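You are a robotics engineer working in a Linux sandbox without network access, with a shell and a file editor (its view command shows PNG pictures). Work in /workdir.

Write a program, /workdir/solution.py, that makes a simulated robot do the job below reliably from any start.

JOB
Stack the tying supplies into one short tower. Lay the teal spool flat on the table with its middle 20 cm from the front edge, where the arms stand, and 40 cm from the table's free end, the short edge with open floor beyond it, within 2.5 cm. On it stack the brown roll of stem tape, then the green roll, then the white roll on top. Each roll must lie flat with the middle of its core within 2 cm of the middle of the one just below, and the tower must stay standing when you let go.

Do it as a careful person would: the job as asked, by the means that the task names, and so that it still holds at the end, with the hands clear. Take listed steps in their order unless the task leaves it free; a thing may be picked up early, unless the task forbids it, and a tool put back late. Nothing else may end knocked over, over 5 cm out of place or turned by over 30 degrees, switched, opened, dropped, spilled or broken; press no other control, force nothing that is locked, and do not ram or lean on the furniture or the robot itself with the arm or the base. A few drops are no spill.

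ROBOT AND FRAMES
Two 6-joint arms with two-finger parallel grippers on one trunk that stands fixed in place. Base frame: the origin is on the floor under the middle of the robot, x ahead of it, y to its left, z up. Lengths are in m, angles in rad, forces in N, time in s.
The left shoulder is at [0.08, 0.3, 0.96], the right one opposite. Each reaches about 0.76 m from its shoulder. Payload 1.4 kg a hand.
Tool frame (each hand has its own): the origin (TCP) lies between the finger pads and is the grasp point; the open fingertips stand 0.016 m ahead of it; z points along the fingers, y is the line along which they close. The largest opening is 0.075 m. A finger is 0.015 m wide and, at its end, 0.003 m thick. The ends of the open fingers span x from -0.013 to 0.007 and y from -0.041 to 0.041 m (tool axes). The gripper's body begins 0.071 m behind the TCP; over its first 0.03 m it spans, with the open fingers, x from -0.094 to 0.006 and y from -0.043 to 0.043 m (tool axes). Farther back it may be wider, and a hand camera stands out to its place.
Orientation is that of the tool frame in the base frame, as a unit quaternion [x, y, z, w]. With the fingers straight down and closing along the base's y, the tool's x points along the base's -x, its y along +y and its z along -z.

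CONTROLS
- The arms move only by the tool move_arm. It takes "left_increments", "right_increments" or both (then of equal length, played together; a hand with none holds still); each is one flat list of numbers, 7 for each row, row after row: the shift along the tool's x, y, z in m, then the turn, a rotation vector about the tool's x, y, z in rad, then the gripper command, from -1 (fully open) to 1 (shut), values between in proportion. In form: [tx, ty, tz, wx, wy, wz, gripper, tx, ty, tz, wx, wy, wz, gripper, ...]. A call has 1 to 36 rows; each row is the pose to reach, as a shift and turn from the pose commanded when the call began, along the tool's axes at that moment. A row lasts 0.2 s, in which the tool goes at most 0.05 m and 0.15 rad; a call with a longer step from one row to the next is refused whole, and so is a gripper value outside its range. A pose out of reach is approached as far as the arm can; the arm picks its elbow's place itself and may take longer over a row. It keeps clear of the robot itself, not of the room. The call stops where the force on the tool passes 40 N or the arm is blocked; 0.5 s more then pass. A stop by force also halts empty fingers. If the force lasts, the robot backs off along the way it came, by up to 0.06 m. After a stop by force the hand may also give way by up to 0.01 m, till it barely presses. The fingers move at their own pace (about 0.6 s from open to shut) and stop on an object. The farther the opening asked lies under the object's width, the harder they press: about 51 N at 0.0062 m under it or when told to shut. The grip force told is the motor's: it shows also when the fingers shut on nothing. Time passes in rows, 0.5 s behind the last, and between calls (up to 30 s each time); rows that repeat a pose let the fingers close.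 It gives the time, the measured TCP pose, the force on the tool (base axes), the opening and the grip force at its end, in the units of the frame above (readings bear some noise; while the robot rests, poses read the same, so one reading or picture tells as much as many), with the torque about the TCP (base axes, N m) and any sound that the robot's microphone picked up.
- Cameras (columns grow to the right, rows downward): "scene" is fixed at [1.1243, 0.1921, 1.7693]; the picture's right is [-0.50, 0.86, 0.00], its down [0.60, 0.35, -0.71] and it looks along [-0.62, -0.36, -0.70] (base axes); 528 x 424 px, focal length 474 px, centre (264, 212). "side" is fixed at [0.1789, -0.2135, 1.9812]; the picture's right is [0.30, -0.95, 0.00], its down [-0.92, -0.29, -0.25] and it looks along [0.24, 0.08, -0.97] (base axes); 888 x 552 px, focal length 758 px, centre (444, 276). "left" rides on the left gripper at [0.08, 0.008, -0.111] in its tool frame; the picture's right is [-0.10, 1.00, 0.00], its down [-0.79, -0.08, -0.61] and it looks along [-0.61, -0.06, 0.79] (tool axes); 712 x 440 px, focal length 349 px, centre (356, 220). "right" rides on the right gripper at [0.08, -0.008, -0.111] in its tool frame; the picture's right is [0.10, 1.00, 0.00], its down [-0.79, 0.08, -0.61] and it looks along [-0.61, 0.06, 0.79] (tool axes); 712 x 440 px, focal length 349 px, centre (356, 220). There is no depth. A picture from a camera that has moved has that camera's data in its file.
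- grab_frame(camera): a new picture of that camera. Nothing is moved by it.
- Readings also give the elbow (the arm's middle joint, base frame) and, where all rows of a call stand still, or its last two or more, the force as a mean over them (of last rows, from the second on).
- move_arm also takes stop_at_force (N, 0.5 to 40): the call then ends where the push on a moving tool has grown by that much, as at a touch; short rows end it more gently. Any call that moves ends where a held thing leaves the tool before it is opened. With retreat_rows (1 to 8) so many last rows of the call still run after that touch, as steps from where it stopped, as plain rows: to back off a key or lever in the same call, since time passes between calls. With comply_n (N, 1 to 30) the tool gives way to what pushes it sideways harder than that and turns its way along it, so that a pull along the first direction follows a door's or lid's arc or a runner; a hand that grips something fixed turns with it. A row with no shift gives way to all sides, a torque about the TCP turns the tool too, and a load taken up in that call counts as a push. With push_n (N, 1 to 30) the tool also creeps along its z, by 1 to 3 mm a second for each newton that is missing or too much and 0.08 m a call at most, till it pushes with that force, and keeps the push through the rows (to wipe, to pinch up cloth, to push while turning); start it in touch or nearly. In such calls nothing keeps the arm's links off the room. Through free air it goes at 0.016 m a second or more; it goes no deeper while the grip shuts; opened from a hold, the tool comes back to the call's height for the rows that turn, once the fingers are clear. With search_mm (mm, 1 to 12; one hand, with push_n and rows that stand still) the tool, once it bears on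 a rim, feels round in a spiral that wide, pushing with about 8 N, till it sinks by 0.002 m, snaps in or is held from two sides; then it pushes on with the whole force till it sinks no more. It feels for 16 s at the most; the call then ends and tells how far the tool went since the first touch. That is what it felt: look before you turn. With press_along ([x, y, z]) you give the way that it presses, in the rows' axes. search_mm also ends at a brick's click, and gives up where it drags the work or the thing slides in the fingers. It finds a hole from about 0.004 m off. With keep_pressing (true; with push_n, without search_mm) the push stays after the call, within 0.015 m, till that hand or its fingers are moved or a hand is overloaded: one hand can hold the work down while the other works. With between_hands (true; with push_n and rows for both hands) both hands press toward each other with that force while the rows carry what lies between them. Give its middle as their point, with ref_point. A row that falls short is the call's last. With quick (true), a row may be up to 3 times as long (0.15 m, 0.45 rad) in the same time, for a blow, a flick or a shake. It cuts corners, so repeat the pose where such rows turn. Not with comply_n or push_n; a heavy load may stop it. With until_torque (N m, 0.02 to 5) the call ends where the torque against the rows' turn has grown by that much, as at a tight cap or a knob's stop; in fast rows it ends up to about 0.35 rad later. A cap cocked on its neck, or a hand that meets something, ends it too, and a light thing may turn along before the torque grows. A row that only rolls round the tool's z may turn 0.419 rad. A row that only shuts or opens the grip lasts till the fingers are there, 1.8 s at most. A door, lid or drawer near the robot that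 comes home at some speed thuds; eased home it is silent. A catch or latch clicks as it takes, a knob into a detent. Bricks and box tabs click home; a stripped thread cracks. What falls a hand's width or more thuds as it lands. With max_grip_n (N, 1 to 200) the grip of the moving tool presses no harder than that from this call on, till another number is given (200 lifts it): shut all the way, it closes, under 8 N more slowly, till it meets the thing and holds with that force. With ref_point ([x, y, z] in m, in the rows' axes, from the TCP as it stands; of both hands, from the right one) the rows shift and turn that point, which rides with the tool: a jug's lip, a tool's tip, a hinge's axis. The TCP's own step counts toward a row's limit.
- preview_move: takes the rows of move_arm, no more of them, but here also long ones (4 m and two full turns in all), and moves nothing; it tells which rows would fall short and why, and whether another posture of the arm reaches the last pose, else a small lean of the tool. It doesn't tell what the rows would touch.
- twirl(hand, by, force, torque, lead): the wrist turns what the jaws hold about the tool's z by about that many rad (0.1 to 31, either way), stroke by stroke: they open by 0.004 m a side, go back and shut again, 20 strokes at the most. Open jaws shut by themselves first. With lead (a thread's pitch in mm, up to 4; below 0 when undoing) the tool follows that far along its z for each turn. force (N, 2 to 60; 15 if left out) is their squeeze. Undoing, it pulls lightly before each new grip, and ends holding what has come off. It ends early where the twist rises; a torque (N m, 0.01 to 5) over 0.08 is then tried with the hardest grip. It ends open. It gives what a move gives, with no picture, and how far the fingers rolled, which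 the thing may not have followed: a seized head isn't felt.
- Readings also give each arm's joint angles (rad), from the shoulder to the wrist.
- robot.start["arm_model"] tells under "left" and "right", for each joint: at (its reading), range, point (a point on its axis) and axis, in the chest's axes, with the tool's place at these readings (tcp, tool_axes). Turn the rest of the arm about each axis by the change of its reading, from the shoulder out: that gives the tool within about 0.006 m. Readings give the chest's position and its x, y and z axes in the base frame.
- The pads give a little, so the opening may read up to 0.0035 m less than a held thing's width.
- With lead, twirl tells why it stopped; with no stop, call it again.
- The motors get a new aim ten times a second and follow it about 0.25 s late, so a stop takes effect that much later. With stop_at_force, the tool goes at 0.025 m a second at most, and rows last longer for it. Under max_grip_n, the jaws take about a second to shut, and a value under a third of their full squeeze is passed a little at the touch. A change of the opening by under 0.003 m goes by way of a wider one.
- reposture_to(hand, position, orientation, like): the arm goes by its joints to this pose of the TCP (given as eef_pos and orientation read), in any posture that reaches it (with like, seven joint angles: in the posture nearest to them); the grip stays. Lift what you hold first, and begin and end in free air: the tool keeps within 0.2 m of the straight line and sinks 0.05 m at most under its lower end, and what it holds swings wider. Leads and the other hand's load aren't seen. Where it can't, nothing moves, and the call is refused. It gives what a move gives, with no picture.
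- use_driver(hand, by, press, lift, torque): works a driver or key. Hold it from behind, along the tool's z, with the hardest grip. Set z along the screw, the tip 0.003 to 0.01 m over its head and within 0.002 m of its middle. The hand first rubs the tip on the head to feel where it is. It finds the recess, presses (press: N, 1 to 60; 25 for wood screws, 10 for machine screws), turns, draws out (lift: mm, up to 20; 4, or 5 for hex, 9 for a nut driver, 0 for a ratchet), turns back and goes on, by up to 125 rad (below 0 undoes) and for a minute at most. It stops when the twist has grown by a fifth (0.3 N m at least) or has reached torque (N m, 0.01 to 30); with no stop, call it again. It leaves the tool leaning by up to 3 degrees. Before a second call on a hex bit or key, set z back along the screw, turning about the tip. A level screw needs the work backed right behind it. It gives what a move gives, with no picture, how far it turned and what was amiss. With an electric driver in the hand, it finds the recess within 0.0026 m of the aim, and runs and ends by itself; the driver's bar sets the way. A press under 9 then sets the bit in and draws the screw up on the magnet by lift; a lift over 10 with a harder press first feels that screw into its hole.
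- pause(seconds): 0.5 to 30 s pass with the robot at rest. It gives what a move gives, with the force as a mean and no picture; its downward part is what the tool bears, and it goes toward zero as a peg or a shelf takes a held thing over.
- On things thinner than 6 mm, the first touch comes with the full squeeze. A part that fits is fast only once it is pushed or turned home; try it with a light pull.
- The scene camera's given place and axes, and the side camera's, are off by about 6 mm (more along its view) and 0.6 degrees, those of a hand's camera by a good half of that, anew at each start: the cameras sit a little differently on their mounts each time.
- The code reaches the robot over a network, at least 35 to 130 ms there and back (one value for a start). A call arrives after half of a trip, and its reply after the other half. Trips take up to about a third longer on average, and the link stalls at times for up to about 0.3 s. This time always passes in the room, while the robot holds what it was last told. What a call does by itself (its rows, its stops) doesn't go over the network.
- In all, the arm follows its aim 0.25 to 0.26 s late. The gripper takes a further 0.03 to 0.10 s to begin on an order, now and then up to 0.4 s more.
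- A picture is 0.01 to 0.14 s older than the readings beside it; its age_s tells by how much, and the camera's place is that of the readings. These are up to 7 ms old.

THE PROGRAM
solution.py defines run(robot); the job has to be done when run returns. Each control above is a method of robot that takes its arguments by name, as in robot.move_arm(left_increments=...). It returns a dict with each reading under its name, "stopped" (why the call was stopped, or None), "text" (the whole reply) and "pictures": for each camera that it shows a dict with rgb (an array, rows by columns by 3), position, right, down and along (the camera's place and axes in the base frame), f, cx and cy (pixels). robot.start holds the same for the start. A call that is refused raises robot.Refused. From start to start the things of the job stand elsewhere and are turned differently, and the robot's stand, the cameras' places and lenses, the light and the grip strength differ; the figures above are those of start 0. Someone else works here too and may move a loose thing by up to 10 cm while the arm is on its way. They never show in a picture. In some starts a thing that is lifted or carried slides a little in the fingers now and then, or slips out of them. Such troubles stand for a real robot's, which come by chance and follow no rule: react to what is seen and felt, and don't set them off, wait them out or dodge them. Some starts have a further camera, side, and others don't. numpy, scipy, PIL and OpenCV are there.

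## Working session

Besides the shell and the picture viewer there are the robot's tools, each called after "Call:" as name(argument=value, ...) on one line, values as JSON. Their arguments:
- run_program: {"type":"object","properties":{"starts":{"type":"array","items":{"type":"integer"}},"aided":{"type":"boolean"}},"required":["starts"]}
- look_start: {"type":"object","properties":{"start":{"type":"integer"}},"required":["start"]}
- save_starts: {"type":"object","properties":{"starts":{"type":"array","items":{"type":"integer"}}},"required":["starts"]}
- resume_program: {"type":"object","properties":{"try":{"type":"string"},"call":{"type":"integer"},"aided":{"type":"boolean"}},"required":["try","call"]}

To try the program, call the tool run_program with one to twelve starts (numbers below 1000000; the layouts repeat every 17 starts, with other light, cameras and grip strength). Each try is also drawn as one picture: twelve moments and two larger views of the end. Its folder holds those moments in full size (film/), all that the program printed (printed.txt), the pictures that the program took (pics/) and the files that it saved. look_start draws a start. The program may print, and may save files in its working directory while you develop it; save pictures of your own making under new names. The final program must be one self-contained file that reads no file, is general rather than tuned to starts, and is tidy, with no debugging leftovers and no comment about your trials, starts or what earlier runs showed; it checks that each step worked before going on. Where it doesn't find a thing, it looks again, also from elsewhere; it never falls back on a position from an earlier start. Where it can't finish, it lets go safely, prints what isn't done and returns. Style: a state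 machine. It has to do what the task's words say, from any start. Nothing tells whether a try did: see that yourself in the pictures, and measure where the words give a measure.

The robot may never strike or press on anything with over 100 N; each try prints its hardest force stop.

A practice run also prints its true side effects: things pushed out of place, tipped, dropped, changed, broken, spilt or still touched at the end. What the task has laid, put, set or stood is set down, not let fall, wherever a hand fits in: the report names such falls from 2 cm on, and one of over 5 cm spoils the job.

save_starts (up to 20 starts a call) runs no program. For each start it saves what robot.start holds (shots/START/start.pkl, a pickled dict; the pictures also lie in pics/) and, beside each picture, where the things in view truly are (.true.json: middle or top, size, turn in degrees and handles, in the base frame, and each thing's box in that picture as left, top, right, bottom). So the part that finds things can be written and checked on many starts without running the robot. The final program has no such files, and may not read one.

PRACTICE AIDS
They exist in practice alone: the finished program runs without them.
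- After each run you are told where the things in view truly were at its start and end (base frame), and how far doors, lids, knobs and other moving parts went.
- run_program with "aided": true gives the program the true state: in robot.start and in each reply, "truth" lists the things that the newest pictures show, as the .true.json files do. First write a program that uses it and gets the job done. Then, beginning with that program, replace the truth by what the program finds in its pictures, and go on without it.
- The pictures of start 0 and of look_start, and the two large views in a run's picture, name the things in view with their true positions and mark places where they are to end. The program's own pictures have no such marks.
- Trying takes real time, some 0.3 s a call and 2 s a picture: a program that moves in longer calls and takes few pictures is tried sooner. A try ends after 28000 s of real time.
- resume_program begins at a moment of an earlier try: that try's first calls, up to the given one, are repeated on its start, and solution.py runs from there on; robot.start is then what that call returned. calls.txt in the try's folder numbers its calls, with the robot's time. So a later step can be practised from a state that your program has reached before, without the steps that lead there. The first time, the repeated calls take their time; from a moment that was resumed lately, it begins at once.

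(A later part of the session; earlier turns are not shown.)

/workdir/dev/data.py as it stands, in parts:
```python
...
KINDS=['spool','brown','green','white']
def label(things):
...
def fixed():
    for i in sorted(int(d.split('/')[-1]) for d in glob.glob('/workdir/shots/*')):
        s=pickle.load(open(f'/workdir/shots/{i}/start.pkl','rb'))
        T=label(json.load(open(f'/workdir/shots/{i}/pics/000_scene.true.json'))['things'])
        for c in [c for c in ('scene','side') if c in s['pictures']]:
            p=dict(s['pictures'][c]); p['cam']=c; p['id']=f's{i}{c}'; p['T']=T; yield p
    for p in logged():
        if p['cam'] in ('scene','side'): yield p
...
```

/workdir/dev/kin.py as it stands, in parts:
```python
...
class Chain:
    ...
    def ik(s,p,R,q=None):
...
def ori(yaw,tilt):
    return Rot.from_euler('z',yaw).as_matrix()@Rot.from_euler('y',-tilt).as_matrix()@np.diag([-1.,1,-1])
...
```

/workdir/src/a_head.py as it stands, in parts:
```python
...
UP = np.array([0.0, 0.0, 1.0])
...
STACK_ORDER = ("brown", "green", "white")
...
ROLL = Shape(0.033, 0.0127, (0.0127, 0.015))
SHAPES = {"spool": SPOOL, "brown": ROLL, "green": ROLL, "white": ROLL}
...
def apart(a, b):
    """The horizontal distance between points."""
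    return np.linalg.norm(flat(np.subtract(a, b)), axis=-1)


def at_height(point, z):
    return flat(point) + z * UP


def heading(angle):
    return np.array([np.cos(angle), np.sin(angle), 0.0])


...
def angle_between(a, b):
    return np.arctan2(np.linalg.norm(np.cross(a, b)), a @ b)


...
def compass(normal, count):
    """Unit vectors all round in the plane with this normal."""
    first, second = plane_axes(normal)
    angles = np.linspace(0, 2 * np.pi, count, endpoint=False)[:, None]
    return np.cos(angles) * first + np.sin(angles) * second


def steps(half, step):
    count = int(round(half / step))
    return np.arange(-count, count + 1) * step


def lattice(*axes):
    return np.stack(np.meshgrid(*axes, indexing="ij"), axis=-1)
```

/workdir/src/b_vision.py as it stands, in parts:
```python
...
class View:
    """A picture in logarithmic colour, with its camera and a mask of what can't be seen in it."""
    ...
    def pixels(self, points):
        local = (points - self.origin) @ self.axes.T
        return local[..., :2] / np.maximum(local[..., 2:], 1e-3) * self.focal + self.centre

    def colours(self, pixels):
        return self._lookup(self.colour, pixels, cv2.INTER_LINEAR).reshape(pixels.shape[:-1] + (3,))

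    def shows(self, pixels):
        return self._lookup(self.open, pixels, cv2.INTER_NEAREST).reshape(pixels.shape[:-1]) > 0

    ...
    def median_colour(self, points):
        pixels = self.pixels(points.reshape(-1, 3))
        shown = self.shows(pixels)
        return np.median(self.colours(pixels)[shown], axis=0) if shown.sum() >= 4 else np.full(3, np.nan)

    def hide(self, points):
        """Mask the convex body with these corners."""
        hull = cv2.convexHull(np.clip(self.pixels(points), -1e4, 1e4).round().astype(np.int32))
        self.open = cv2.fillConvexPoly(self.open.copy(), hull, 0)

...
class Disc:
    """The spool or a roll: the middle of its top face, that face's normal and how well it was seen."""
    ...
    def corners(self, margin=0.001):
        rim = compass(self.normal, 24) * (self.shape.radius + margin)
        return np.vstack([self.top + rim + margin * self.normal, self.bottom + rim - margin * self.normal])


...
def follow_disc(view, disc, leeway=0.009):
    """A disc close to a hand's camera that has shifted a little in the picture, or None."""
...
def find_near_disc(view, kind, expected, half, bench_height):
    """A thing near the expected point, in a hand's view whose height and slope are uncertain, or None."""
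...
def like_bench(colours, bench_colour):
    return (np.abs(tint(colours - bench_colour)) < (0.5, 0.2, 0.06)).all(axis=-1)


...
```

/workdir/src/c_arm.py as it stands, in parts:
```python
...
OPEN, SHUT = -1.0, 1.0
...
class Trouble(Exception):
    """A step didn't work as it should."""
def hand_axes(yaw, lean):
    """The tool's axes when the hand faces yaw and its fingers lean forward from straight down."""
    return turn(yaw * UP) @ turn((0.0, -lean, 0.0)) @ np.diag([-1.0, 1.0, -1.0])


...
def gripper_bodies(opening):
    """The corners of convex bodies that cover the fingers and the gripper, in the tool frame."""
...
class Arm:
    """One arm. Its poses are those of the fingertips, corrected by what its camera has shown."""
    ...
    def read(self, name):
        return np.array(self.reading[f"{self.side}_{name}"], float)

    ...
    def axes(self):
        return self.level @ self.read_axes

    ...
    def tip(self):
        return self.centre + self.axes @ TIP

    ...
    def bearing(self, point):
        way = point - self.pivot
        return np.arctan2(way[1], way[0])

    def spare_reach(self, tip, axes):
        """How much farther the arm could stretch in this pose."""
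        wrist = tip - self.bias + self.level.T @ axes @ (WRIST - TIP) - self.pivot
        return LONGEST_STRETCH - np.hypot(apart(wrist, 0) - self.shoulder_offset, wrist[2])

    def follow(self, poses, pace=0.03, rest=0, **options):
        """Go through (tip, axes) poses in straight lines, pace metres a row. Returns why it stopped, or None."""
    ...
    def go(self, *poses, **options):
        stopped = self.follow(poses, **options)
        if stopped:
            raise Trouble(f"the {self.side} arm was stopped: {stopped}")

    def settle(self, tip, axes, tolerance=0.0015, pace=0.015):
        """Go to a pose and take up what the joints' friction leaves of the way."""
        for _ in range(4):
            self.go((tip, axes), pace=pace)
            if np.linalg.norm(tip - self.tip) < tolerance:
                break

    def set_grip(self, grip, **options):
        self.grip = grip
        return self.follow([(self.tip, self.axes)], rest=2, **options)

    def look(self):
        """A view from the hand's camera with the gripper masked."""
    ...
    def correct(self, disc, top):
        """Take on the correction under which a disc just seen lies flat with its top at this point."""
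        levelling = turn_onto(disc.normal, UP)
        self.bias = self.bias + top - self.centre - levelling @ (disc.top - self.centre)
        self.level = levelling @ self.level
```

View /tmp/a.png

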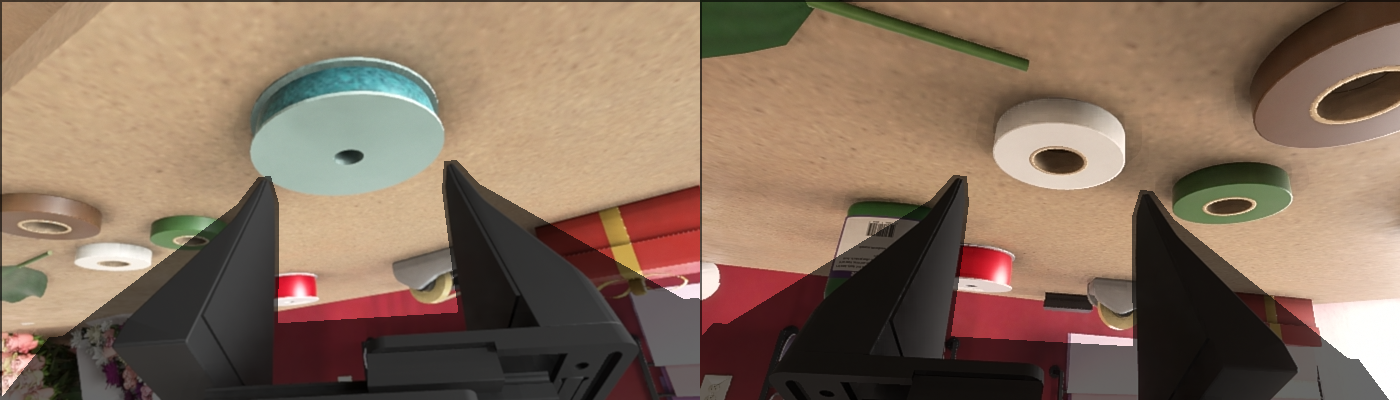

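```bash
cd /workdir && cat > dev/x1.py <<'E'


def run(robot):
    np.set_printoptions(precision=4, suppress=True)
    T = robot.start["truth"]
    tapes = [t for t in T if t["name"] == "stem tape"]
    P = {k: at_height(t["centre"], 0.9127) for k, t in zip(STACK_ORDER, tapes)}
    P["spool"] = at_height([t for t in T if t["name"] == "trim spool"][0]["centre"], 0.919)
    tb = [t for t in T if t["name"] == "bouquet table"][0]["top"]
    goal = np.array([tb[0] - 0.07, tb[1] + 0.05, 0.919])
    arms = {s: Arm(robot, s) for s in ("left", "right")}
    def say(a, tag, target=None):
        print(tag, a.reading["time_s"], "tip", a.tip, "err", None if target is None else ((a.tip - target) * 1e3).round(1), "F", a.read("contact_force"), a.opening, a.read("gripper_force"))
    def park(a):
        yaw = a.outward * np.radians(40)
        a.go((at_height(a.pivot + 0.27 * heading(yaw), 1.02), hand_axes(yaw, np.radians(30))), pace=0.045)
    for a in arms.values():
        a.go((at_height(a.tip, max(a.tip[2], 0.98)), a.axes)); park(a)
    def sight(a, kind, R, fw):
        a.settle(at_height(P[kind] - 0.04 * fw, 0.96), R, 0.006, 0.045)
        d = find_near_disc(a.look(), kind, P[kind], 0.04, 0.9)
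        if d is None: raise Trouble("not seen " + kind)
        a.correct(d, P[kind]); print(kind, "bias", a.bias, d.quality)
    def track(a, kind):
        d = follow_disc(a.look(), Disc(SHAPES[kind], P[kind], UP))
        print("track", kind, d and ((d.top - P[kind]) * 1e3).round(1), d and round(d.quality, 2), d and np.degrees(angle_between(d.normal, UP)).round(1))
        return d
    a = arms["left"]; lean = np.radians(35)
    yaw = a.bearing(P["spool"]); fw = heading(yaw); R = hand_axes(yaw, lean)
    sight(a, "spool", R, fw)
    a.set_grip(SHUT, max_grip_n=25); say(a, "shut")
    seat = P["spool"] - 0.002 * fw - 0.007 * UP
    a.settle(seat + 0.019 * UP, R); say(a, "over", seat + 0.019 * UP)
    a.correct(track(a, "spool"), P["spool"])
    a.settle(seat + 0.011 * UP, R); say(a, "over2", seat + 0.011 * UP)
    track(a, "spool")
    a.go((seat, R), pace=0.005); say(a, "in", seat)
    a.go((seat - 0.002 * UP, R), pace=0.005); say(a, "in", seat)
    track(a, "spool")
    yaw = a.bearing(goal); R = hand_axes(yaw, np.radians(38))
    end = goal - 0.002 * heading(yaw) - 0.007 * UP
    a.go((end, R), pace=0.012); say(a, "drag", end)
    P["spool"] = goal
    track(a, "spool")
    a.go((at_height(a.tip, 0.96), R), pace=0.015); a.set_grip(OPEN)
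    for n, kind in enumerate(STACK_ORDER):
        b = min(arms.values(), key=lambda arm: max(apart(arm.pivot, goal), apart(arm.pivot, P[kind])))
        if b is not a: park(a); a = b
        lean = np.radians(40 if apart(a.pivot, goal) > 0.58 else 35)
        yaw = a.bearing(P[kind]); fw = heading(yaw); R = hand_axes(yaw, lean)
        a.go((at_height(a.tip, 0.98), a.axes), (at_height(P[kind] - 0.04 * fw, 0.98), R), pace=0.04)
        sight(a, kind, R, fw)
        grasp = at_height(P[kind] - 0.002 * fw, 0.9015)
        a.settle(grasp - 0.02 * fw + 0.018 * UP, R); say(a, "low")
        a.correct(track(a, kind), P[kind])
        a.go((grasp, R), pace=0.008); say(a, "grasp", grasp)
        a.settle(grasp, R); say(a, "grasp", grasp)
        track(a, kind)
        print(a.set_grip(SHUT, max_grip_n=25)); say(a, "closed", grasp)
        track(a, kind)
        inhand = a.axes.T @ (P[kind] - a.tip)
        a.go((grasp + 0.025 * UP, R), pace=0.012); say(a, "lift", grasp + 0.025 * UP)
        d = follow_disc(a.look(), Disc(ROLL, a.tip + a.axes @ inhand, UP))
        print("held", d and (d.top - a.tip - a.axes @ inhand) * 1e3, d and d.quality, d and d.normal)
        below = ("spool", *STACK_ORDER)[n]
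        yaw = a.bearing(goal); fw = heading(yaw); R = hand_axes(yaw, lean)
        top = P[below] + 0.0127 * UP; rest = top - R @ inhand
        a.go((at_height(rest - 0.11 * fw, 0.9265), R), pace=0.03); say(a, "before")
        v = a.look(); v.hide(Disc(ROLL, a.tip + a.axes @ inhand, UP).corners(0.002))
        a.settle(rest - 0.09 * fw + 0.012 * UP, R, 0.003)
        a.settle(rest - 0.03 * fw + 0.012 * UP, R, 0.003)
        v = a.look(); v.hide(Disc(ROLL, a.tip + a.axes @ inhand, UP).corners(0.002))
        d = follow_disc(v, Disc(SHAPES[below], P[below], UP), 0.015)
        print("below", d and (d.top - P[below]) * 1e3, d and d.quality, d and d.normal)
        if d: a.correct(Disc(d.shape, d.top, UP), P[below])
        a.settle(rest + 0.008 * UP, R); say(a, "above", rest)
        a.go((rest - 0.001 * UP, R), pace=0.005); say(a, "down", rest)
        a.look()
        a.set_grip(OPEN); say(a, "open", rest)
        P[kind] = top
        a.go((rest + 0.02 * UP - 0.01 * fw, R), (rest + 0.04 * UP - 0.04 * fw, R), pace=0.012)
        track(a, kind)
    park(a)
E
cat src/a_head.py src/b_vision.py src/c_arm.py dev/x1.py > solution.py; cat > dev/lay.py <<'E'
import sys; sys.path.insert(0,'/workdir/dev')
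from data import *
for i in range(17):
    T=label(json.load(open(f'/workdir/shots/{i}/pics/000_scene.true.json'))['things']); tb=T['table']['top']
    print(i,'goal',round(tb[0]-0.07,2),round(tb[1]+0.05,2),{k:T[k]['centre'][:2] for k in KINDS if k in T})
E
python3 dev/lay.py
```

```text
0 goal 0.56 -0.05 {'spool': [0.467, 0.115], 'brown': [0.417, -0.154], 'green': [0.408, -0.019], 'white': [0.513, -0.162]}
1 goal 0.56 -0.05 {'spool': [0.47, 0.157], 'brown': [0.414, -0.04], 'green': [0.528, 0.048], 'white': [0.52, -0.153]}
2 goal 0.56 0.05 {'spool': [0.55, 0.134], 'brown': [0.422, -0.068], 'green': [0.43, 0.034], 'white': [0.618, -0.075]}
3 goal 0.56 0.0 {'spool': [0.47, 0.207], 'brown': [0.437, -0.01], 'green': [0.458, 0.085], 'white': [0.52, -0.103]}
4 goal 0.56 0.05 {'spool': [0.449, 0.249], 'brown': [0.428, 0.01], 'green': [0.417, 0.118], 'white': [0.52, -0.047]}
5 goal 0.56 -0.05 {'spool': [0.462, 0.096], 'brown': [0.396, -0.12], 'green': [0.451, -0.017], 'white': [0.529, -0.153]}
6 goal 0.66 0.05 {'spool': [0.506, 0.213], 'brown': [0.501, -0.008], 'green': [0.545, 0.088], 'white': [0.589, -0.09]}
7 goal 0.56 -0.05 {'spool': [0.47, 0.16], 'brown': [0.451, -0.055], 'green': [0.452, 0.048], 'white': [0.52, -0.15]}
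8 goal 0.56 0.0 {'spool': [0.489, 0.134], 'brown': [0.463, -0.136], 'green': [0.429, -0.01], 'white': [0.553, -0.123]}
9 goal 0.56 -0.05 {'spool': [0.432, 0.09], 'brown': [0.408, -0.144], 'green': [0.421, -0.045], 'white': [0.495, -0.152]}
10 goal 0.56 0.05 {'spool': [0.47, 0.148], 'brown': [0.429, -0.085], 'green': [0.523, -0.048], 'white': [0.52, -0.162]}
11 goal 0.51 0.0 {'spool': [0.376, 0.158], 'brown': [0.37, -0.064], 'green': [0.406, 0.05], 'white': [0.47, -0.103]}
12 goal 0.56 0.05 {'spool': [0.47, 0.159], 'brown': [0.425, -0.08], 'green': [0.446, 0.035], 'white': [0.547, -0.094]}
13 goal 0.56 0.05 {'spool': [0.452, 0.221], 'brown': [0.438, -0.009], 'green': [0.432, 0.11], 'white': [0.479, -0.09]}
14 goal 0.51 0.0 {'spool': [0.42, 0.21], 'brown': [0.39, -0.03], 'green': [0.398, 0.064], 'white': [0.47, -0.1]}
15 goal 0.56 -0.05 {'spool': [0.484, 0.131], 'brown': [0.431, -0.114], 'green': [0.427, -0.01], 'white': [0.52, -0.156]}
16 goal 0.56 -0.05 {'spool': [0.477, 0.162], 'brown': [0.403, -0.126], 'green': [0.435, 0.04], 'white': [0.52, -0.156]}
```

Call:
run_program(starts=[15,8], aided=true)

```text
start 15: the program ran to its end; ended at 122 s after 114 calls; force stops 0; side effects: none; picture: runs/005_start15/film.png
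truly, at the start (base frame, m): trim spool middle [0.484, 0.131, 0.91], turned 175.0 degrees; bouquet table top [0.63, -0.1, 0.9], turned -90.0 degrees; stem tape middle [0.431, -0.114, 0.906], turned -73.0 degrees; stem tape middle [0.427, -0.01, 0.906], turned 136.0 degrees; stem tape middle [0.52, -0.156, 0.906], turned -90.0 degrees; aspidistra leaf middle [0.487, -0.361, 0.909], turned -85.0 degrees; leaf shine spray middle [0.69, -0.246, 1.012], turned 110.0 degrees; leaf shine spray trigger middle [0.7, -0.275, 1.08], turned to -0.0 degrees (shut 0.0, open 20.0)
truly, at the end (base frame, m): trim spool middle [0.543, -0.051, 0.91], turned 159.0 degrees; bouquet table top [0.63, -0.1, 0.9], turned -90.0 degrees; stem tape middle [0.538, -0.049, 0.926], turned -77.0 degrees; stem tape middle [0.544, -0.04, 0.939], turned 122.0 degrees; stem tape middle [0.548, -0.042, 0.952], turned -82.0 degrees; aspidistra leaf middle [0.487, -0.361, 0.909], turned -85.0 degrees
truly, parts that move: leaf shine spray trigger turns from 0 (shut) to 20 (open) degrees: -0 at the start, -0 to -0 on the way, -0 at the end
ip [ 0.5637 -0.0478  0.9359] err [ 3.   1.6 14.6] F [-7.6 -4.   8.4] 0.0646 22.2
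open 60.5 tip [ 0.5661 -0.0471  0.9356] err [ 5.4  2.2 14.4] F [-3.  -3.2  8.8] 0.0747 0.1
track brown None None None
green bias [-0.0033  0.0029  0.001 ] 0.9393939393939394
low 68.9 tip [ 0.4079 -0.0248  0.9145] err None F [ 4.2  1.5 -0.6] 0.0748 0.1
track green [-1.1  1.4  0.2] 0.92 0.1
grasp 70.7 tip [ 0.4244 -0.0133  0.9081] err [-1.  -2.1  6.6] F [-4.2 -3.  -0.5] 0.0748 0.1
grasp 74.0 tip [ 0.4253 -0.0106  0.9004] err [-0.1  0.6 -1.1] F [3.5 2.6 0.9] 0.0748 0.1
track green [ 0.2 -0.3 -0.1] 0.88 0.1
None
closed 76.2 tip [ 0.4254 -0.0113  0.9001] err [-0.1 -0.1 -1.4] F [1.6 0.4 0.4] 0.065 23.0
track green [-0.2 -0.2 -0.1] 0.89 0.2
lift 77.8 tip [ 0.424  -0.0131  0.9166] err [-1.5 -1.9 -9.9] F [ 0.2  0.3 -2.6] 0.065 22.8
held [-0.4088 -0.3581 -0.1564] 0.9 [0.0192 0.0162 0.9997]
before 79.6 tip [ 0.4637 -0.0988  0.9316] err None F [4.6 3.2 0.5] 0.065 22.9
below [-16.5351  -1.059   -4.3483] 0.8079268292682926 [0.0254 0.0039 0.9997]
above 85.4 tip [ 0.5585 -0.0521  0.9403] err [ 0.4 -1.2  8.5] F [-10.3  -5.5  -3. ] 0.065 23.0
down 86.3 tip [ 0.5606 -0.0489  0.9365] err [2.5 2.  4.7] F [ 0.4 -0.4  1.5] 0.065 23.3
open 87.8 tip [ 0.5605 -0.0489  0.9364] err [2.3 2.1 4.6] F [-0.3 -0.4  1.1] 0.0748 0.1
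track green [3.3 0.8 3.9] 0.9 0.1
white bias [-0.0013  0.0013  0.0031] 0.8614457831325302
low 94.7 tip [ 0.4983 -0.1626  0.9191] err None F [-8.3 -1.4 -2.1] 0.0748 0.1
track white [ 0.8 -0.7 -0.6] 0.87 0.4
grasp 96.5 tip [ 0.5169 -0.1557  0.9013] err [-1.2  0.9 -0.2] F [-5.3 -1.1 -1.3] 0.0748 0.0
grasp 99.7 tip [ 0.5194 -0.1565  0.9004] err [ 1.3  0.1 -1.1] F [4.7 1.1 1.2] 0.0748 0.1
track white [-0.4  0.6  0.5] 0.91 0.3
None
closed 101.8 tip [ 0.5191 -0.1565  0.9003] err [ 1.   0.1 -1.2] F [2.9 1.8 1. ] 0.0649 22.0
track white [-0.2 -0.4  0.6] 0.91 0.2
lift 103.4 tip [ 0.5116 -0.1596  0.9161] err [ -6.5  -3.  -10.4] F [ 0.2  0.2 -3. ] 0.0649 21.9
held [-1.2152 -0.7294  0.2942] 0.9136690647482014 [0.0343 0.0139 0.9993]
before 104.9 tip [ 0.4652 -0.1015  0.9304] err None F [ 5.   3.3 -0.2] 0.0649 21.6
below [-16.3783  -2.1146 -14.7249] 0.896551724137931 [0.0277 0.0205 0.9994]
above 113.3 tip [ 0.5631 -0.0493  0.9604] err [ 4.   1.4 15.6] F [1.3 0.1 6.3] 0.0649 21.9
down 114.7 tip [ 0.5633 -0.0487  0.9593] err [ 4.2  2.  14.6] F [ 0.2 -0.9 11.4] 0.0649 22.2
open 116.2 tip [ 0.5542 -0.0435  0.9362] err [-4.9  7.2 -8.5] F [-2.2 -0.9  3.3] 0.0751 0.1
track white [-4.8  2.2 -9.2] 0.61 0.6

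start 8: the program ran to its end; ended at 112 s after 111 calls; force stops 0; side effects: none; picture: runs/005_start8/film.png
truly, at the start (base frame, m): trim spool middle [0.489, 0.134, 0.91], turned -138.0 degrees; bouquet table top [0.63, -0.05, 0.9], turned -90.0 degrees; stem tape middle [0.463, -0.136, 0.906], turned -111.0 degrees; stem tape middle [0.429, -0.01, 0.906], turned 154.0 degrees; stem tape middle [0.553, -0.123, 0.906], turned 94.0 degrees; aspidistra leaf middle [0.487, -0.381, 0.909], turned -85.0 degrees; leaf shine spray middle [0.69, -0.266, 1.012], turned 110.0 degrees; leaf shine spray trigger middle [0.7, -0.295, 1.08], turned to -0.0 degrees (shut 0.0, open 20.0)
truly, at the end (base frame, m): trim spool middle [0.563, 0.009, 0.91], turned -149.0 degrees; bouquet table top [0.63, -0.05, 0.9], turned -90.0 degrees; stem tape middle [0.566, 0.012, 0.926], turned -103.0 degrees; stem tape middle [0.549, -0.001, 0.939], turned 144.0 degrees; stem tape middle [0.553, 0.0, 0.952], turned 105.0 degrees; aspidistra leaf middle [0.487, -0.381, 0.909], turned -85.0 degrees
truly, parts that move: leaf shine spray trigger turns from 0 (shut) to 20 (open) degrees: -0 at the start, -0 to -0 on the way, -0 at the end
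.3] 0.0648 21.4
down 53.9 tip [0.5617 0.0024 0.9213] err [ 1.5  1.8 -0.6] F [4.9 1.7 1.9] 0.0648 21.1
open 55.3 tip [0.562  0.0022 0.92  ] err [ 1.8  1.6 -1.9] F [4.6 3.2 1.9] 0.0752 0.0
track brown [ 0.8  3.7 -0.1] 0.92 0.2
green bias [ 0.0012 -0.0046 -0.0028] 0.9575757575757575
low 62.1 tip [ 0.4115 -0.0227  0.9192] err None F [2.2 2.1 2.1] 0.0752 0.1
track green [ 0.8 -2.1  0.2] 0.93 0.1
grasp 63.8 tip [ 0.4234 -0.0127  0.9006] err [-4.  -1.4 -0.9] F [-4.9 -4.1  2.1] 0.0752 0.1
grasp 64.5 tip [ 0.4271 -0.0109  0.9004] err [-0.3  0.3 -1.1] F [-4.7 -1.8  1.3] 0.0752 0.0
track green [ 0.8 -0.4 -0.5] 0.88 0.1
None
closed 66.4 tip [ 0.4306 -0.0092  0.9012] err [ 3.1  2.1 -0.3] F [0.2 0.2 1.7] 0.0648 21.2
track green [0.4 0.1 0.4] 0.86 0.4
lift 67.8 tip [ 0.4254 -0.013   0.9121] err [ -2.1  -1.7 -14.4] F [ 1.2  1.1 -2. ] 0.0648 21.1
held [1.2232 0.3068 0.0599] 0.920863309352518 [0.0211 0.0271 0.9994]
before 69.3 tip [ 0.467  -0.056   0.9305] err None F [-3.2 -0.9 -1.3] 0.0648 21.4
below [-15.9426  -3.4203 -11.9671] 0.5604395604395604 [0.0266 0.007  0.9996]
above 78.2 tip [0.5641 0.0014 0.9445] err [ 2.6  0.8 11.6] F [-9.1 -6.1  0.8] 0.0648 21.1
down 79.4 tip [0.5669 0.0036 0.9443] err [ 5.3  3.1 11.4] F [3.7 1.4 7.7] 0.0648 21.1
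open 80.8 tip [0.5641 0.0035 0.9317] err [ 2.6  2.9 -1.2] F [ 0.9 -1.1  2.9] 0.0751 0.0
track green None None None
white bias [-0.0012 -0.0011 -0.0019] 0.8802395209580839
low 88.9 tip [ 0.5347 -0.1294  0.9217] err None F [4.7 2.1 1.9] 0.0751 0.0
track white [-0.2 -0.6  0.4] 0.87 0.5
grasp 90.6 tip [ 0.5476 -0.1246  0.9003] err [-3.5 -0.9 -1.2] F [-3.7 -1.1  1.5] 0.0751 0.0
grasp 91.3 tip [ 0.5519 -0.1239  0.9008] err [ 0.8 -0.3 -0.7] F [0.8 0.3 0.4] 0.0751 0.0
track white [ 0.6 -1.4 -0.1] 0.89 0.2
None
closed 93.2 tip [ 0.554  -0.1233  0.9012] err [ 2.9  0.3 -0.3] F [-4.2 -0.8  0. ] 0.065 24.6
track white [ 0.9 -0.5 -0.2] 0.91 0.2
lift 94.6 tip [ 0.5471 -0.1255  0.9089] err [ -4.   -1.8 -17.6] F [ 1.   0.7 -2.5] 0.065 24.6
held [ 0.5451 -0.8337 -0.1934] 0.9219858156028369 [0.0338 0.0111 0.9994]
before 96.3 tip [ 0.4698 -0.0579  0.9331] err None F [7.2 3.1 2.2] 0.065 24.5
below [-12.8246  -1.1705  -9.1626] 0.6119402985074627 [-0.069  -0.0096  0.9976]
above 104.1 tip [0.5625 0.0011 0.9564] err [ 1.4  1.2 10.8] F [5.  1.2 4.3] 0.065 24.4
down 105.3 tip [0.564  0.0028 0.9559] err [ 2.9  2.9 10.3] F [3.8 2.2 6.8] 0.0647 24.2
open 106.5 tip [0.5582 0.0001 0.9395] err [-2.9  0.2 -6. ] F [ 0.  -0.5  1. ] 0.0752 0.1
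track white None None None
```

```bash
cd /workdir && head -24 runs/005_start15/printed.txt; echo; head -10 runs/005_start8/printed.txt; ls runs/005_start15/pics/*.png | xargs -n1 basename | tr '\n' ' '
```

```text
spool bias [-0.001   0.0031 -0.0026] 0.9285714285714286
shut 14.8 tip [0.4505 0.1501 0.9585] err None F [-0.9  0.3  0.4] 0.0 10.9
over 18.6 tip [0.483  0.1311 0.9309] err [ 0.8 -0.6 -0.1] F [ 2.9 -0.6  2. ] 0.0 11.0
track spool [-0.1 -0.2  0. ] 0.94 0.1
over2 20.6 tip [0.4813 0.1307 0.9228] err [-0.8 -1.  -0.2] F [ 0.7 -0.3  1.7] 0.0 11.2
track spool [0.1 0.3 0.1] 0.98 0.1
in 22.3 tip [0.4823 0.1317 0.9138] err [ 0.2 -0.1  1.8] F [-6.4  2.6 -0.8] 0.0 10.5
in 23.1 tip [0.482  0.1314 0.9127] err [-0.2 -0.3  0.7] F [-1.6  1.1  2. ] 0.0 10.4
track spool [ 0.3  1.3 -0.2] 0.96 0.1
drag 27.4 tip [ 0.5637 -0.0452  0.9156] err [5.4 3.6 3.6] F [-8.9  6.8 -1.4] 0.0 10.7
track spool [6.2 6.3 2.7] 0.97 0.6
brown bias [-0.0028  0.0017  0.0029] 0.9397590361445783
low 43.0 tip [ 0.4115 -0.1248  0.9186] err None F [ 1.5  2.5 -0.1] 0.0751 0.1
track brown [ 0.1 -1.2  0.1] 0.91 0.1
grasp 44.7 tip [ 0.4264 -0.1154  0.9011] err [-2.8 -0.5 -0.4] F [-3.  -2.  -0.1] 0.0751 0.1
grasp 45.5 tip [ 0.4302 -0.1143  0.9021] err [1.  0.6 0.6] F [-3.3 -1.4 -0.4] 0.0751 0.1
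track brown [ 0.1  1.  -0.5] 0.89 0.2
None
closed 47.6 tip [ 0.4318 -0.1133  0.9023] err [2.6 1.6 0.8] F [-2.8 -0.6  0. ] 0.0645 21.3
track brown [-0.2  0.   0.1] 0.9 0.4
lift 49.1 tip [ 0.4271 -0.1177  0.9169] err [-2.1 -2.8 -9.6] F [-1.2  0.8 -3.2] 0.0645 21.2
held [ 0.0705  0.3232 -0.0722] 0.920863309352518 [0.0215 0.0152 0.9997]
before 50.5 tip [ 0.4618 -0.0985  0.9355] err None F [-7.6 -4.1 -2.8] 0.0645 21.1
below [  7.4668  10.1068 -17.192 ] 0.6888888888888889 [-0.0104  0.0022  0.9999]

spool bias [-0.0018  0.0016  0.0006] 0.961038961038961
shut 14.2 tip [0.4536 0.1515 0.9653] err None F [-1.2  0.7 -0.5] 0.0002 29.1
over 17.8 tip [0.4894 0.1346 0.9325] err [ 2.3 -0.1  1.5] F [ 1.4 -1.5  1.3] 0.0002 28.9
track spool [-0.1  0.3 -0.5] 0.96 0.0
over2 19.6 tip [0.4867 0.1346 0.9231] err [-0.4 -0.1  0.1] F [ 0.5 -0.3  1.9] 0.0002 29.1
track spool [0.1 0.4 0.2] 0.96 0.1
in 21.1 tip [0.4871 0.1341 0.9137] err [-0.  -0.6  1.7] F [ 2.8 -1.   2.4] 0.0002 28.8
in 21.9 tip [0.4886 0.134  0.9134] err [ 1.4 -0.7  1.4] F [ 3.6 -1.5  3. ] 0.0002 28.3
track spool [ 1.2  0.3 -0.1] 0.97 0.0
drag 25.3 tip [0.5606 0.0053 0.9139] err [2.3 4.2 1.9] F [-10.3   7.4  -2.1] 0.0002 29.1
000_left.png 000_right.png 000_scene.png 000_side.png 007_left.png 014_left.png 018_left.png 021_left.png 024_left.png 032_right.png 037_right.png 040_right.png 043_right.png 045_right.png 047_right.png 051_right.png 058_right.png 061_right.png 065_right.png 070_right.png 077_right.png 080_right.png 082_right.png 084_right.png 089_right.png 092_right.png 096_right.png 099_right.png 103_right.png 110_right.png 112_right.png 114_right.png 116_right.png 121_right.png 128_right.png 132_right.png 
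```

```bash
cd /workdir && cat > dev/crop.py <<'E'
import sys
from PIL import Image, ImageDraw
d=sys.argv[1]; import glob
fs=[glob.glob(f'{d}/pics/{int(n):03d}_*.png')[0] for n in sys.argv[2:]]
cols=min(4,len(fs)); W=Image.new('RGB',(cols*400,(len(fs)+cols-1)//cols*300))
for k,f in enumerate(fs):
    im=Image.open(f).convert('RGB'); cx,cy=im.width//2,im.height//2
    im=im.crop((cx-200,cy-210,cx+200,cy+90)); ImageDraw.Draw(im).text((3,3),f.split('/')[-1],fill=(255,255,0)); W.paste(im,(k%cols*400,k//cols*300))
W.save('/tmp/a.png')
E
python3 dev/crop.py runs/005_start15 21 24 43 47 51 58 61 89 96 116 121 132
```

```text
(no output)
```

View /tmp/a.png

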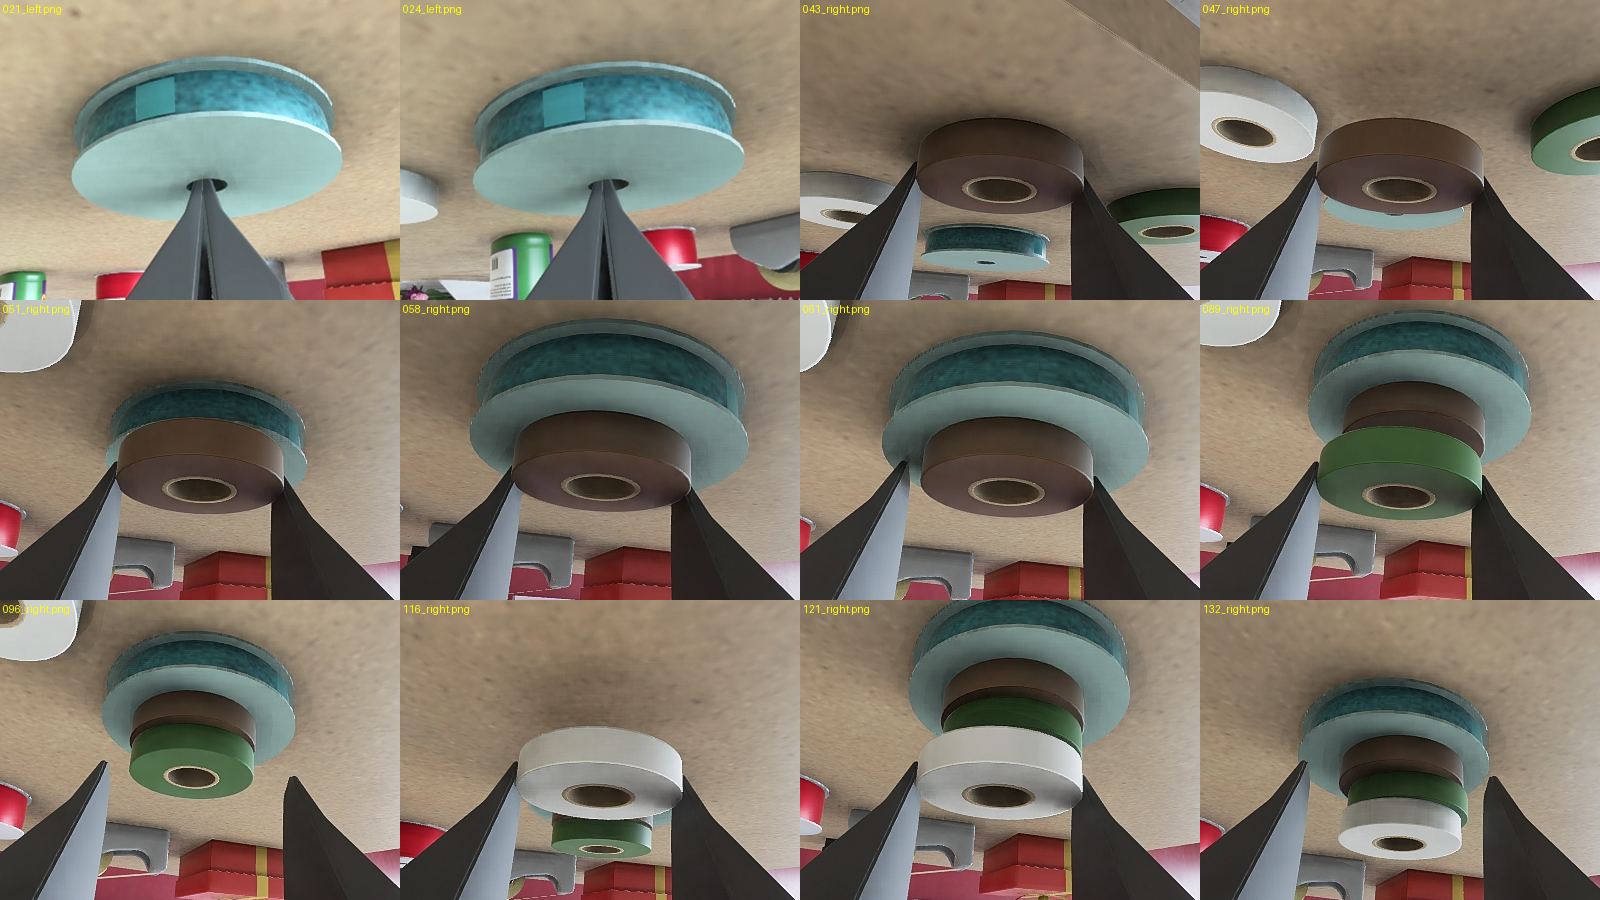

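```bash
cd /workdir && python3 - <<'E'
import sys; sys.path.insert(0,'dev')
from kin import *; from data import *
for i in range(17):
    th=json.load(open(f'/workdir/shots/{i}/pics/000_scene.true.json'))['things']; T=label(th); tb=T['table']['top']; g=np.array([tb[0]-0.07,tb[1]+0.05])
    b=[t for t in th if t['name']=='leaf shine spray']
    s=pickle.load(open(f'shots/{i}/start.pkl','rb'))
    print(i,'bottle-white',b and (np.array(b[0]['centre'][:2])-T['white']['centre'][:2]).round(2),'bottle-goal',b and (b[0]['centre'][:2]-g).round(2),'scene',np.round(s['pictures']['scene']['position'],2),np.round(s['chest position'],2),list(s['pictures']))
s=pickle.load(open('shots/0/start.pkl','rb'))
c=Chain(s['arm_model']['left'],np.array(s['chest position']))
for z in (1.05,1.1,1.15,1.2):
  out=[]
  for tilt in (0,10,20,30):
        R=ori(0,np.radians(tilt)); q=None; ok=[]
        for r in np.arange(0.15,0.7,0.01):
            q,e=c.ik(np.array([0.06+r,0.3,z]),R,q)
            if e<5e-4: ok.append(r)
        out.append(f'{min(ok):.2f}-{max(ok):.2f}' if ok else '-')
  print(z,out)
E
cat > dev/t9.py <<'E'
import sys,time; sys.path.insert(0,'/workdir/dev')
from data import *
from PIL import Image
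exec(open('/workdir/src/a_head.py').read()+open('/workdir/src/b_vision.py').read())
ps=[p for p in fixed() if 'park' in p['id']]
W=Image.new('RGB',(8*200,4*120))
for k,p in enumerate(ps):
    v=View(p); T=p['T']; tb=T['table']['top']; spot=np.array([tb[0]-0.07,tb[1]+0.05,0.9])
    P=spot+lattice(-steps(0.2975,0.005),-steps(0.4975,0.005),[0])[:,:,0]
    C=v.colours(v.pixels(P)); col=v.median_colour(spot+lattice(steps(0.15,0.01),steps(0.2,0.01),[0])[:,:,0])
    im=np.clip(np.exp(C)-12,0,255).astype(np.uint8); m=like_bench(C,col)
    W.paste(Image.fromarray(im),(k%8*200,k//8*240)); W.paste(Image.fromarray((im*m[...,None]).astype(np.uint8)),(k%8*200,k//8*240+120))
W.save('/tmp/a.png'); print([p['id'] for p in ps])
E
python3 dev/t9.py
```

```text
0 bottle-white [ 0.14 -0.12] bottle-goal [ 0.09 -0.23] scene [1.12 0.19 1.77] [0.   0.   0.96] ['scene', 'right', 'left', 'side']
1 bottle-white [ 0.17 -0.09] bottle-goal [ 0.13 -0.19] scene [ 1.33 -0.01  1.6 ] [0.   0.   0.96] ['scene', 'right', 'left', 'side']
2 bottle-white [ 0.07 -0.15] bottle-goal [ 0.13 -0.28] scene [1.36 0.16 1.53] [-0.   -0.    0.96] ['scene', 'right', 'left', 'side']
3 bottle-white [ 0.17 -0.09] bottle-goal [ 0.13 -0.19] scene [ 0.59 -0.65  1.83] [-0.   -0.    0.96] ['scene', 'right', 'left', 'side']
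4 bottle-white [ 0.17 -0.09] bottle-goal [ 0.13 -0.19] scene [1.55 0.17 1.88] [0.   0.   0.96] ['scene', 'right', 'left', 'side']
5 bottle-white [ 0.12 -0.13] bottle-goal [ 0.09 -0.23] scene [ 1.34 -0.17  1.58] [ 0.   -0.    0.96] ['scene', 'right', 'left', 'side']
6 bottle-white [ 0.17 -0.09] bottle-goal [ 0.1  -0.23] scene [1.24 0.45 1.67] [-0.    0.    0.96] ['scene', 'right', 'left', 'side']
7 bottle-white [ 0.17 -0.09] bottle-goal [ 0.13 -0.19] scene [ 0.84 -0.81  1.65] [-0.    0.    0.96] ['scene', 'right', 'left', 'side']
8 bottle-white [ 0.14 -0.14] bottle-goal [ 0.13 -0.27] scene [ 0.58 -0.72  1.77] [0.   0.   0.96] ['scene', 'right', 'left', 'side']
9 bottle-white [ 0.17 -0.13] bottle-goal [ 0.1  -0.23] scene [ 1.14 -0.38  1.76] [0.   0.   0.96] ['scene', 'right', 'left', 'side']
10 bottle-white [ 0.17 -0.09] bottle-goal [ 0.13 -0.3 ] scene [ 0.99 -0.61  1.66] [-0.   -0.    0.96] ['scene', 'right', 'left', 'side']
11 bottle-white [] bottle-goal [] scene [ 0.09 -0.57  1.82] [ 0.   -0.    0.96] ['scene', 'right', 'left', 'side']
12 bottle-white [ 0.14 -0.15] bottle-goal [ 0.13 -0.29] scene [ 1.35 -0.23  1.52] [-0.   -0.    0.96] ['scene', 'right', 'left', 'side']
13 bottle-white [ 0.17 -0.09] bottle-goal [ 0.09 -0.23] scene [1.33 0.19 1.58] [ 0.   -0.    0.96] ['scene', 'right', 'left', 'side']
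14 bottle-white [] bottle-goal [] scene [1.01 0.33 1.78] [-0.   -0.    0.96] ['scene', 'right', 'left', 'side']
15 bottle-white [ 0.17 -0.09] bottle-goal [ 0.13 -0.2 ] scene [ 1.1  -0.63  1.64] [-0.   -0.    0.96] ['scene', 'right', 'left', 'side']
16 bottle-white [ 0.17 -0.09] bottle-goal [ 0.13 -0.2 ] scene [1.2  0.4  1.55] [0.   0.   0.96] ['scene', 'right', 'left', 'side']
1.05 ['-', '0.15-0.36', '0.15-0.45', '0.15-0.50']
1.1 ['-', '-', '0.19-0.36', '0.15-0.46']
1.15 ['-', '-', '-', '0.22-0.36']
1.2 ['-', '-', '-', '-']
['10_0sidepark', '10_1scenepark', '11_0sidepark', '11_1scenepark', '14_0sidepark', '14_1scenepark', '15_0sidepark', '15_1scenepark', '3_0sidepark', '3_1scenepark', '5_0sidepark', '5_1scenepark', '6_0sidepark', '6_1scenepark', '7_0sidepark', '7_1scenepark']
```

View /tmp/a.png

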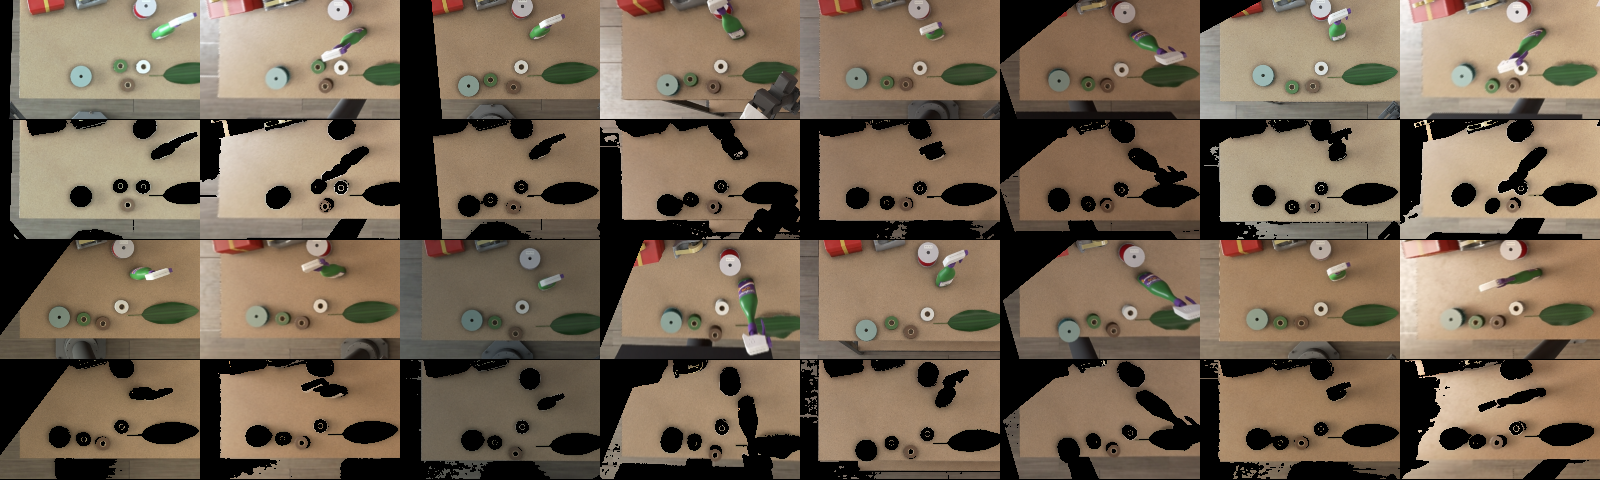

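```bash
cd /workdir && cat > dev/t10.py <<'E'
import sys,time; sys.path.insert(0,'/workdir/dev')
from data import *; from kin import Chain
exec(open('/workdir/src/a_head.py').read()+open('/workdir/src/b_vision.py').read()+open('/workdir/src/c_arm.py').read())
st=pickle.load(open('/workdir/shots/0/start.pkl','rb')); ch=Chain(st['arm_model']['left'],np.array(st['chest position']))
v=View(st['pictures']['left']); R0=Rotation.from_quat(st['left_orientation']).as_matrix(); p0=np.array(st['left_eef_pos'])
v.origin=R0.T@(v.origin-p0); v.axes=v.axes@R0
L=[]
for i in range(17):
    T=label(json.load(open(f'/workdir/shots/{i}/pics/000_scene.true.json'))['things']); L.append((np.array(T['spool']['centre']),T['table']['top']))
piv=np.array([0.06,0.3,0]); res=[]
for op in (0.075,0.0):
  v.open[2:-2,2:-2]=1
  for b in gripper_bodies(op): v.hide(b)
  for z,lean in ((1.03,5),(1.05,10),(1.075,15),(1.1,20),(1.125,25)):
    for back in (0.08,0.11,0.14,0.17,0.2):
      for left in (0,0.05,0.1,0.15):
        for dy in (-20,-10,0,10,20,30):
          sc=[]
          for sp,tb in L:
            az=np.arctan2(sp[1]-0.3,sp[0]-0.06); yaw=az+np.radians(dy)
            p=at_height(sp-back*heading(yaw)+left*heading(yaw+np.pi/2),z); R=hand_axes(yaw,np.radians(lean))
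            vis=lambda P:v.shows(v.pixels((P-p)@R)).mean()
            fx,ey=tb[0]-0.27,tb[1]+0.455
            sc.append((vis(sp+0.06*compass(UP,24)),vis(lattice([fx],sp[1]-np.arange(-0.1,0.45,0.01),[0.9]).reshape(-1,3))*0.55,vis(lattice(fx+np.arange(0.01,0.35,0.01),[ey],[0.9]).reshape(-1,3))*0.34,vis(np.array([tb[0]-0.07,tb[1]+0.05,0.9])+0.05*compass(UP,24)),apart(p,piv)))
          sc=np.array(sc); m=sc.min(0); res.append((min(m[0],m[1]/0.3,m[2]/0.18)+0.1*sc[:,3].mean(),op,z,lean,back,left,dy,m.round(2),sc.mean(0).round(2),sc[:,4].max().round(2)))
res.sort(key=lambda r:-r[0])
for r in res[:8]+[r for r in res if r[1]>0][:6]: print(*r)
E
python3 dev/t10.py
```

```text
1.0193627450980391 0.0 1.125 25 0.2 0 0 [1.   0.28 0.17 0.38 0.15] [1.   0.53 0.28 0.86 0.23] 0.32
1.013970588235294 0.075 1.125 25 0.2 0 0 [1.   0.28 0.17 0.62 0.15] [1.   0.53 0.28 0.81 0.23] 0.32
1.0084150326797388 0.075 1.1 20 0.2 0 0 [1.   0.36 0.17 0.21 0.15] [1.   0.54 0.3  0.64 0.23] 0.32
1.0075980392156862 0.075 1.1 20 0.2 0.05 0 [1.   0.29 0.2  0.   0.15] [1.   0.51 0.27 0.41 0.24] 0.32
0.9739379084967321 0.0 1.1 20 0.2 0.1 -10 [1.   0.31 0.16 0.38 0.21] [1.   0.53 0.3  0.85 0.28] 0.36
0.9551470588235296 0.075 1.1 20 0.2 0 10 [1.   0.27 0.19 0.21 0.15] [1.   0.5  0.28 0.55 0.24] 0.32
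0.9413398692810458 0.075 1.1 20 0.2 0.05 -10 [1.   0.44 0.16 0.   0.18] [1.   0.54 0.28 0.52 0.26] 0.34
0.9049019607843137 0.075 1.1 20 0.2 0.1 -10 [0.88 0.31 0.16 0.   0.21] [0.88 0.53 0.26 0.3  0.28] 0.36
1.013970588235294 0.075 1.125 25 0.2 0 0 [1.   0.28 0.17 0.62 0.15] [1.   0.53 0.28 0.81 0.23] 0.32
1.0084150326797388 0.075 1.1 20 0.2 0 0 [1.   0.36 0.17 0.21 0.15] [1.   0.54 0.3  0.64 0.23] 0.32
1.0075980392156862 0.075 1.1 20 0.2 0.05 0 [1.   0.29 0.2  0.   0.15] [1.   0.51 0.27 0.41 0.24] 0.32
0.9551470588235296 0.075 1.1 20 0.2 0 10 [1.   0.27 0.19 0.21 0.15] [1.   0.5  0.28 0.55 0.24] 0.32
0.9413398692810458 0.075 1.1 20 0.2 0.05 -10 [1.   0.44 0.16 0.   0.18] [1.   0.54 0.28 0.52 0.26] 0.34
0.9049019607843137 0.075 1.1 20 0.2 0.1 -10 [0.88 0.31 0.16 0.   0.21] [0.88 0.53 0.26 0.3  0.28] 0.36
```

```bash
cd /workdir && cat > dev/x2.py <<'E'


def run(robot):
    np.set_printoptions(precision=4, suppress=True)
    a = Arm(robot, "left")
    a.go((at_height(a.tip, 0.99), a.axes))
    R = hand_axes(0, np.radians(35))
    a.go((np.array([0.62, 0.3, 1.0]), R))
    for x in (0.64, 0.645, 0.65, 0.67):
        a.follow([(np.array([x, 0.3, 1.0]), R)])
        print(x, a.tip, a.spare_reach(np.array([x, 0.3, 1.0]), R), a.reading["stopped"], [l for l in a.reading["text"].split("\n") if not l.startswith(("left_", "right_", "chest", "time"))], set(a.reading) - set(robot.start))
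    a.go((np.array([0.4, 0.3, 1.0]), R))
E
cat src/a_head.py src/b_vision.py src/c_arm.py dev/x2.py > solution.py
```

```text
(no output)
```

Call:
run_program(starts=[0], aided=true)

```text
start 0: the program ran to its end; ended at 9 s after 7 calls; force stops 0; side effects: none; picture: runs/006_start0/film.png
truly, at the start (base frame, m): trim spool middle [0.467, 0.115, 0.91], turned -16.0 degrees; bouquet table top [0.63, -0.1, 0.9], turned -90.0 degrees; stem tape middle [0.417, -0.154, 0.906], turned 16.0 degrees; stem tape middle [0.408, -0.019, 0.906], turned 93.0 degrees; stem tape middle [0.513, -0.162, 0.906], turned 95.0 degrees; aspidistra leaf middle [0.449, -0.395, 0.909], turned -85.0 degrees; leaf shine spray middle [0.652, -0.28, 1.012], turned 110.0 degrees; leaf shine spray trigger middle [0.662, -0.309, 1.08], turned to -0.0 degrees (shut 0.0, open 20.0)
truly, at the end (base frame, m): trim spool middle [0.467, 0.115, 0.91], turned -16.0 degrees; bouquet table top [0.63, -0.1, 0.9], turned -90.0 degrees; stem tape middle [0.417, -0.154, 0.906], turned 16.0 degrees; stem tape middle [0.408, -0.019, 0.906], turned 93.0 degrees; stem tape middle [0.513, -0.162, 0.906], turned 95.0 degrees; aspidistra leaf middle [0.449, -0.395, 0.909], turned -85.0 degrees; leaf shine spray middle [0.652, -0.28, 1.012], turned 110.0 degrees; leaf shine spray trigger middle [0.662, -0.309, 1.08], turned to -0.0 degrees (shut 0.0, open 20.0)
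truly, parts that move: leaf shine spray trigger turns from 0 (shut) to 20 (open) degrees: -0 at the start, -0 to -0 on the way, -0 at the end
0.64 [0.6183 0.3003 1.0146] -0.025047421864840436 None ["left hand out of reach, approached as far as the arm can: row 1 (row 1: the arm can't take that pose from this posture; short by 0.03 m and 0.0 rad)", "left joints allow a turn about the tool's z of: [0.349, -0.349]"] {'left hand out of reach, approached as far as the arm can', "left joints allow a turn about the tool's z of"}
0.645 [0.6183 0.3006 1.0125] -0.029315518094174653 None ["left hand out of reach, approached as far as the arm can: row 1 (row 1: the arm can't take that pose from this posture; short by 0.015 m and 0.017 rad)", "left joints allow a turn about the tool's z of: [2.094, -2.094]"] {'left hand out of reach, approached as far as the arm can', "left joints allow a turn about the tool's z of"}
0.65 [0.6209 0.3005 1.0155] -0.03359613921525462 None ["left hand out of reach, approached as far as the arm can: row 1 (row 1: the arm can't take that pose from this posture; short by 0.017 m and 0.017 rad)", "left joints allow a turn about the tool's z of: [2.094, -2.094]"] {'left hand out of reach, approached as far as the arm can', "left joints allow a turn about the tool's z of"}
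0.67 [0.6198 0.3005 1.0119] -0.05083810368039676 None ["left hand out of reach, approached as far as the arm can: row 1 (row 1: the arm can't take that pose from this posture; short by 0.026 m and 0.017 rad)", "left joints allow a turn about the tool's z of: [2.094, -2.094]"] {'left hand out of reach, approached as far as the arm can', "left joints allow a turn about the tool's z of"}
```

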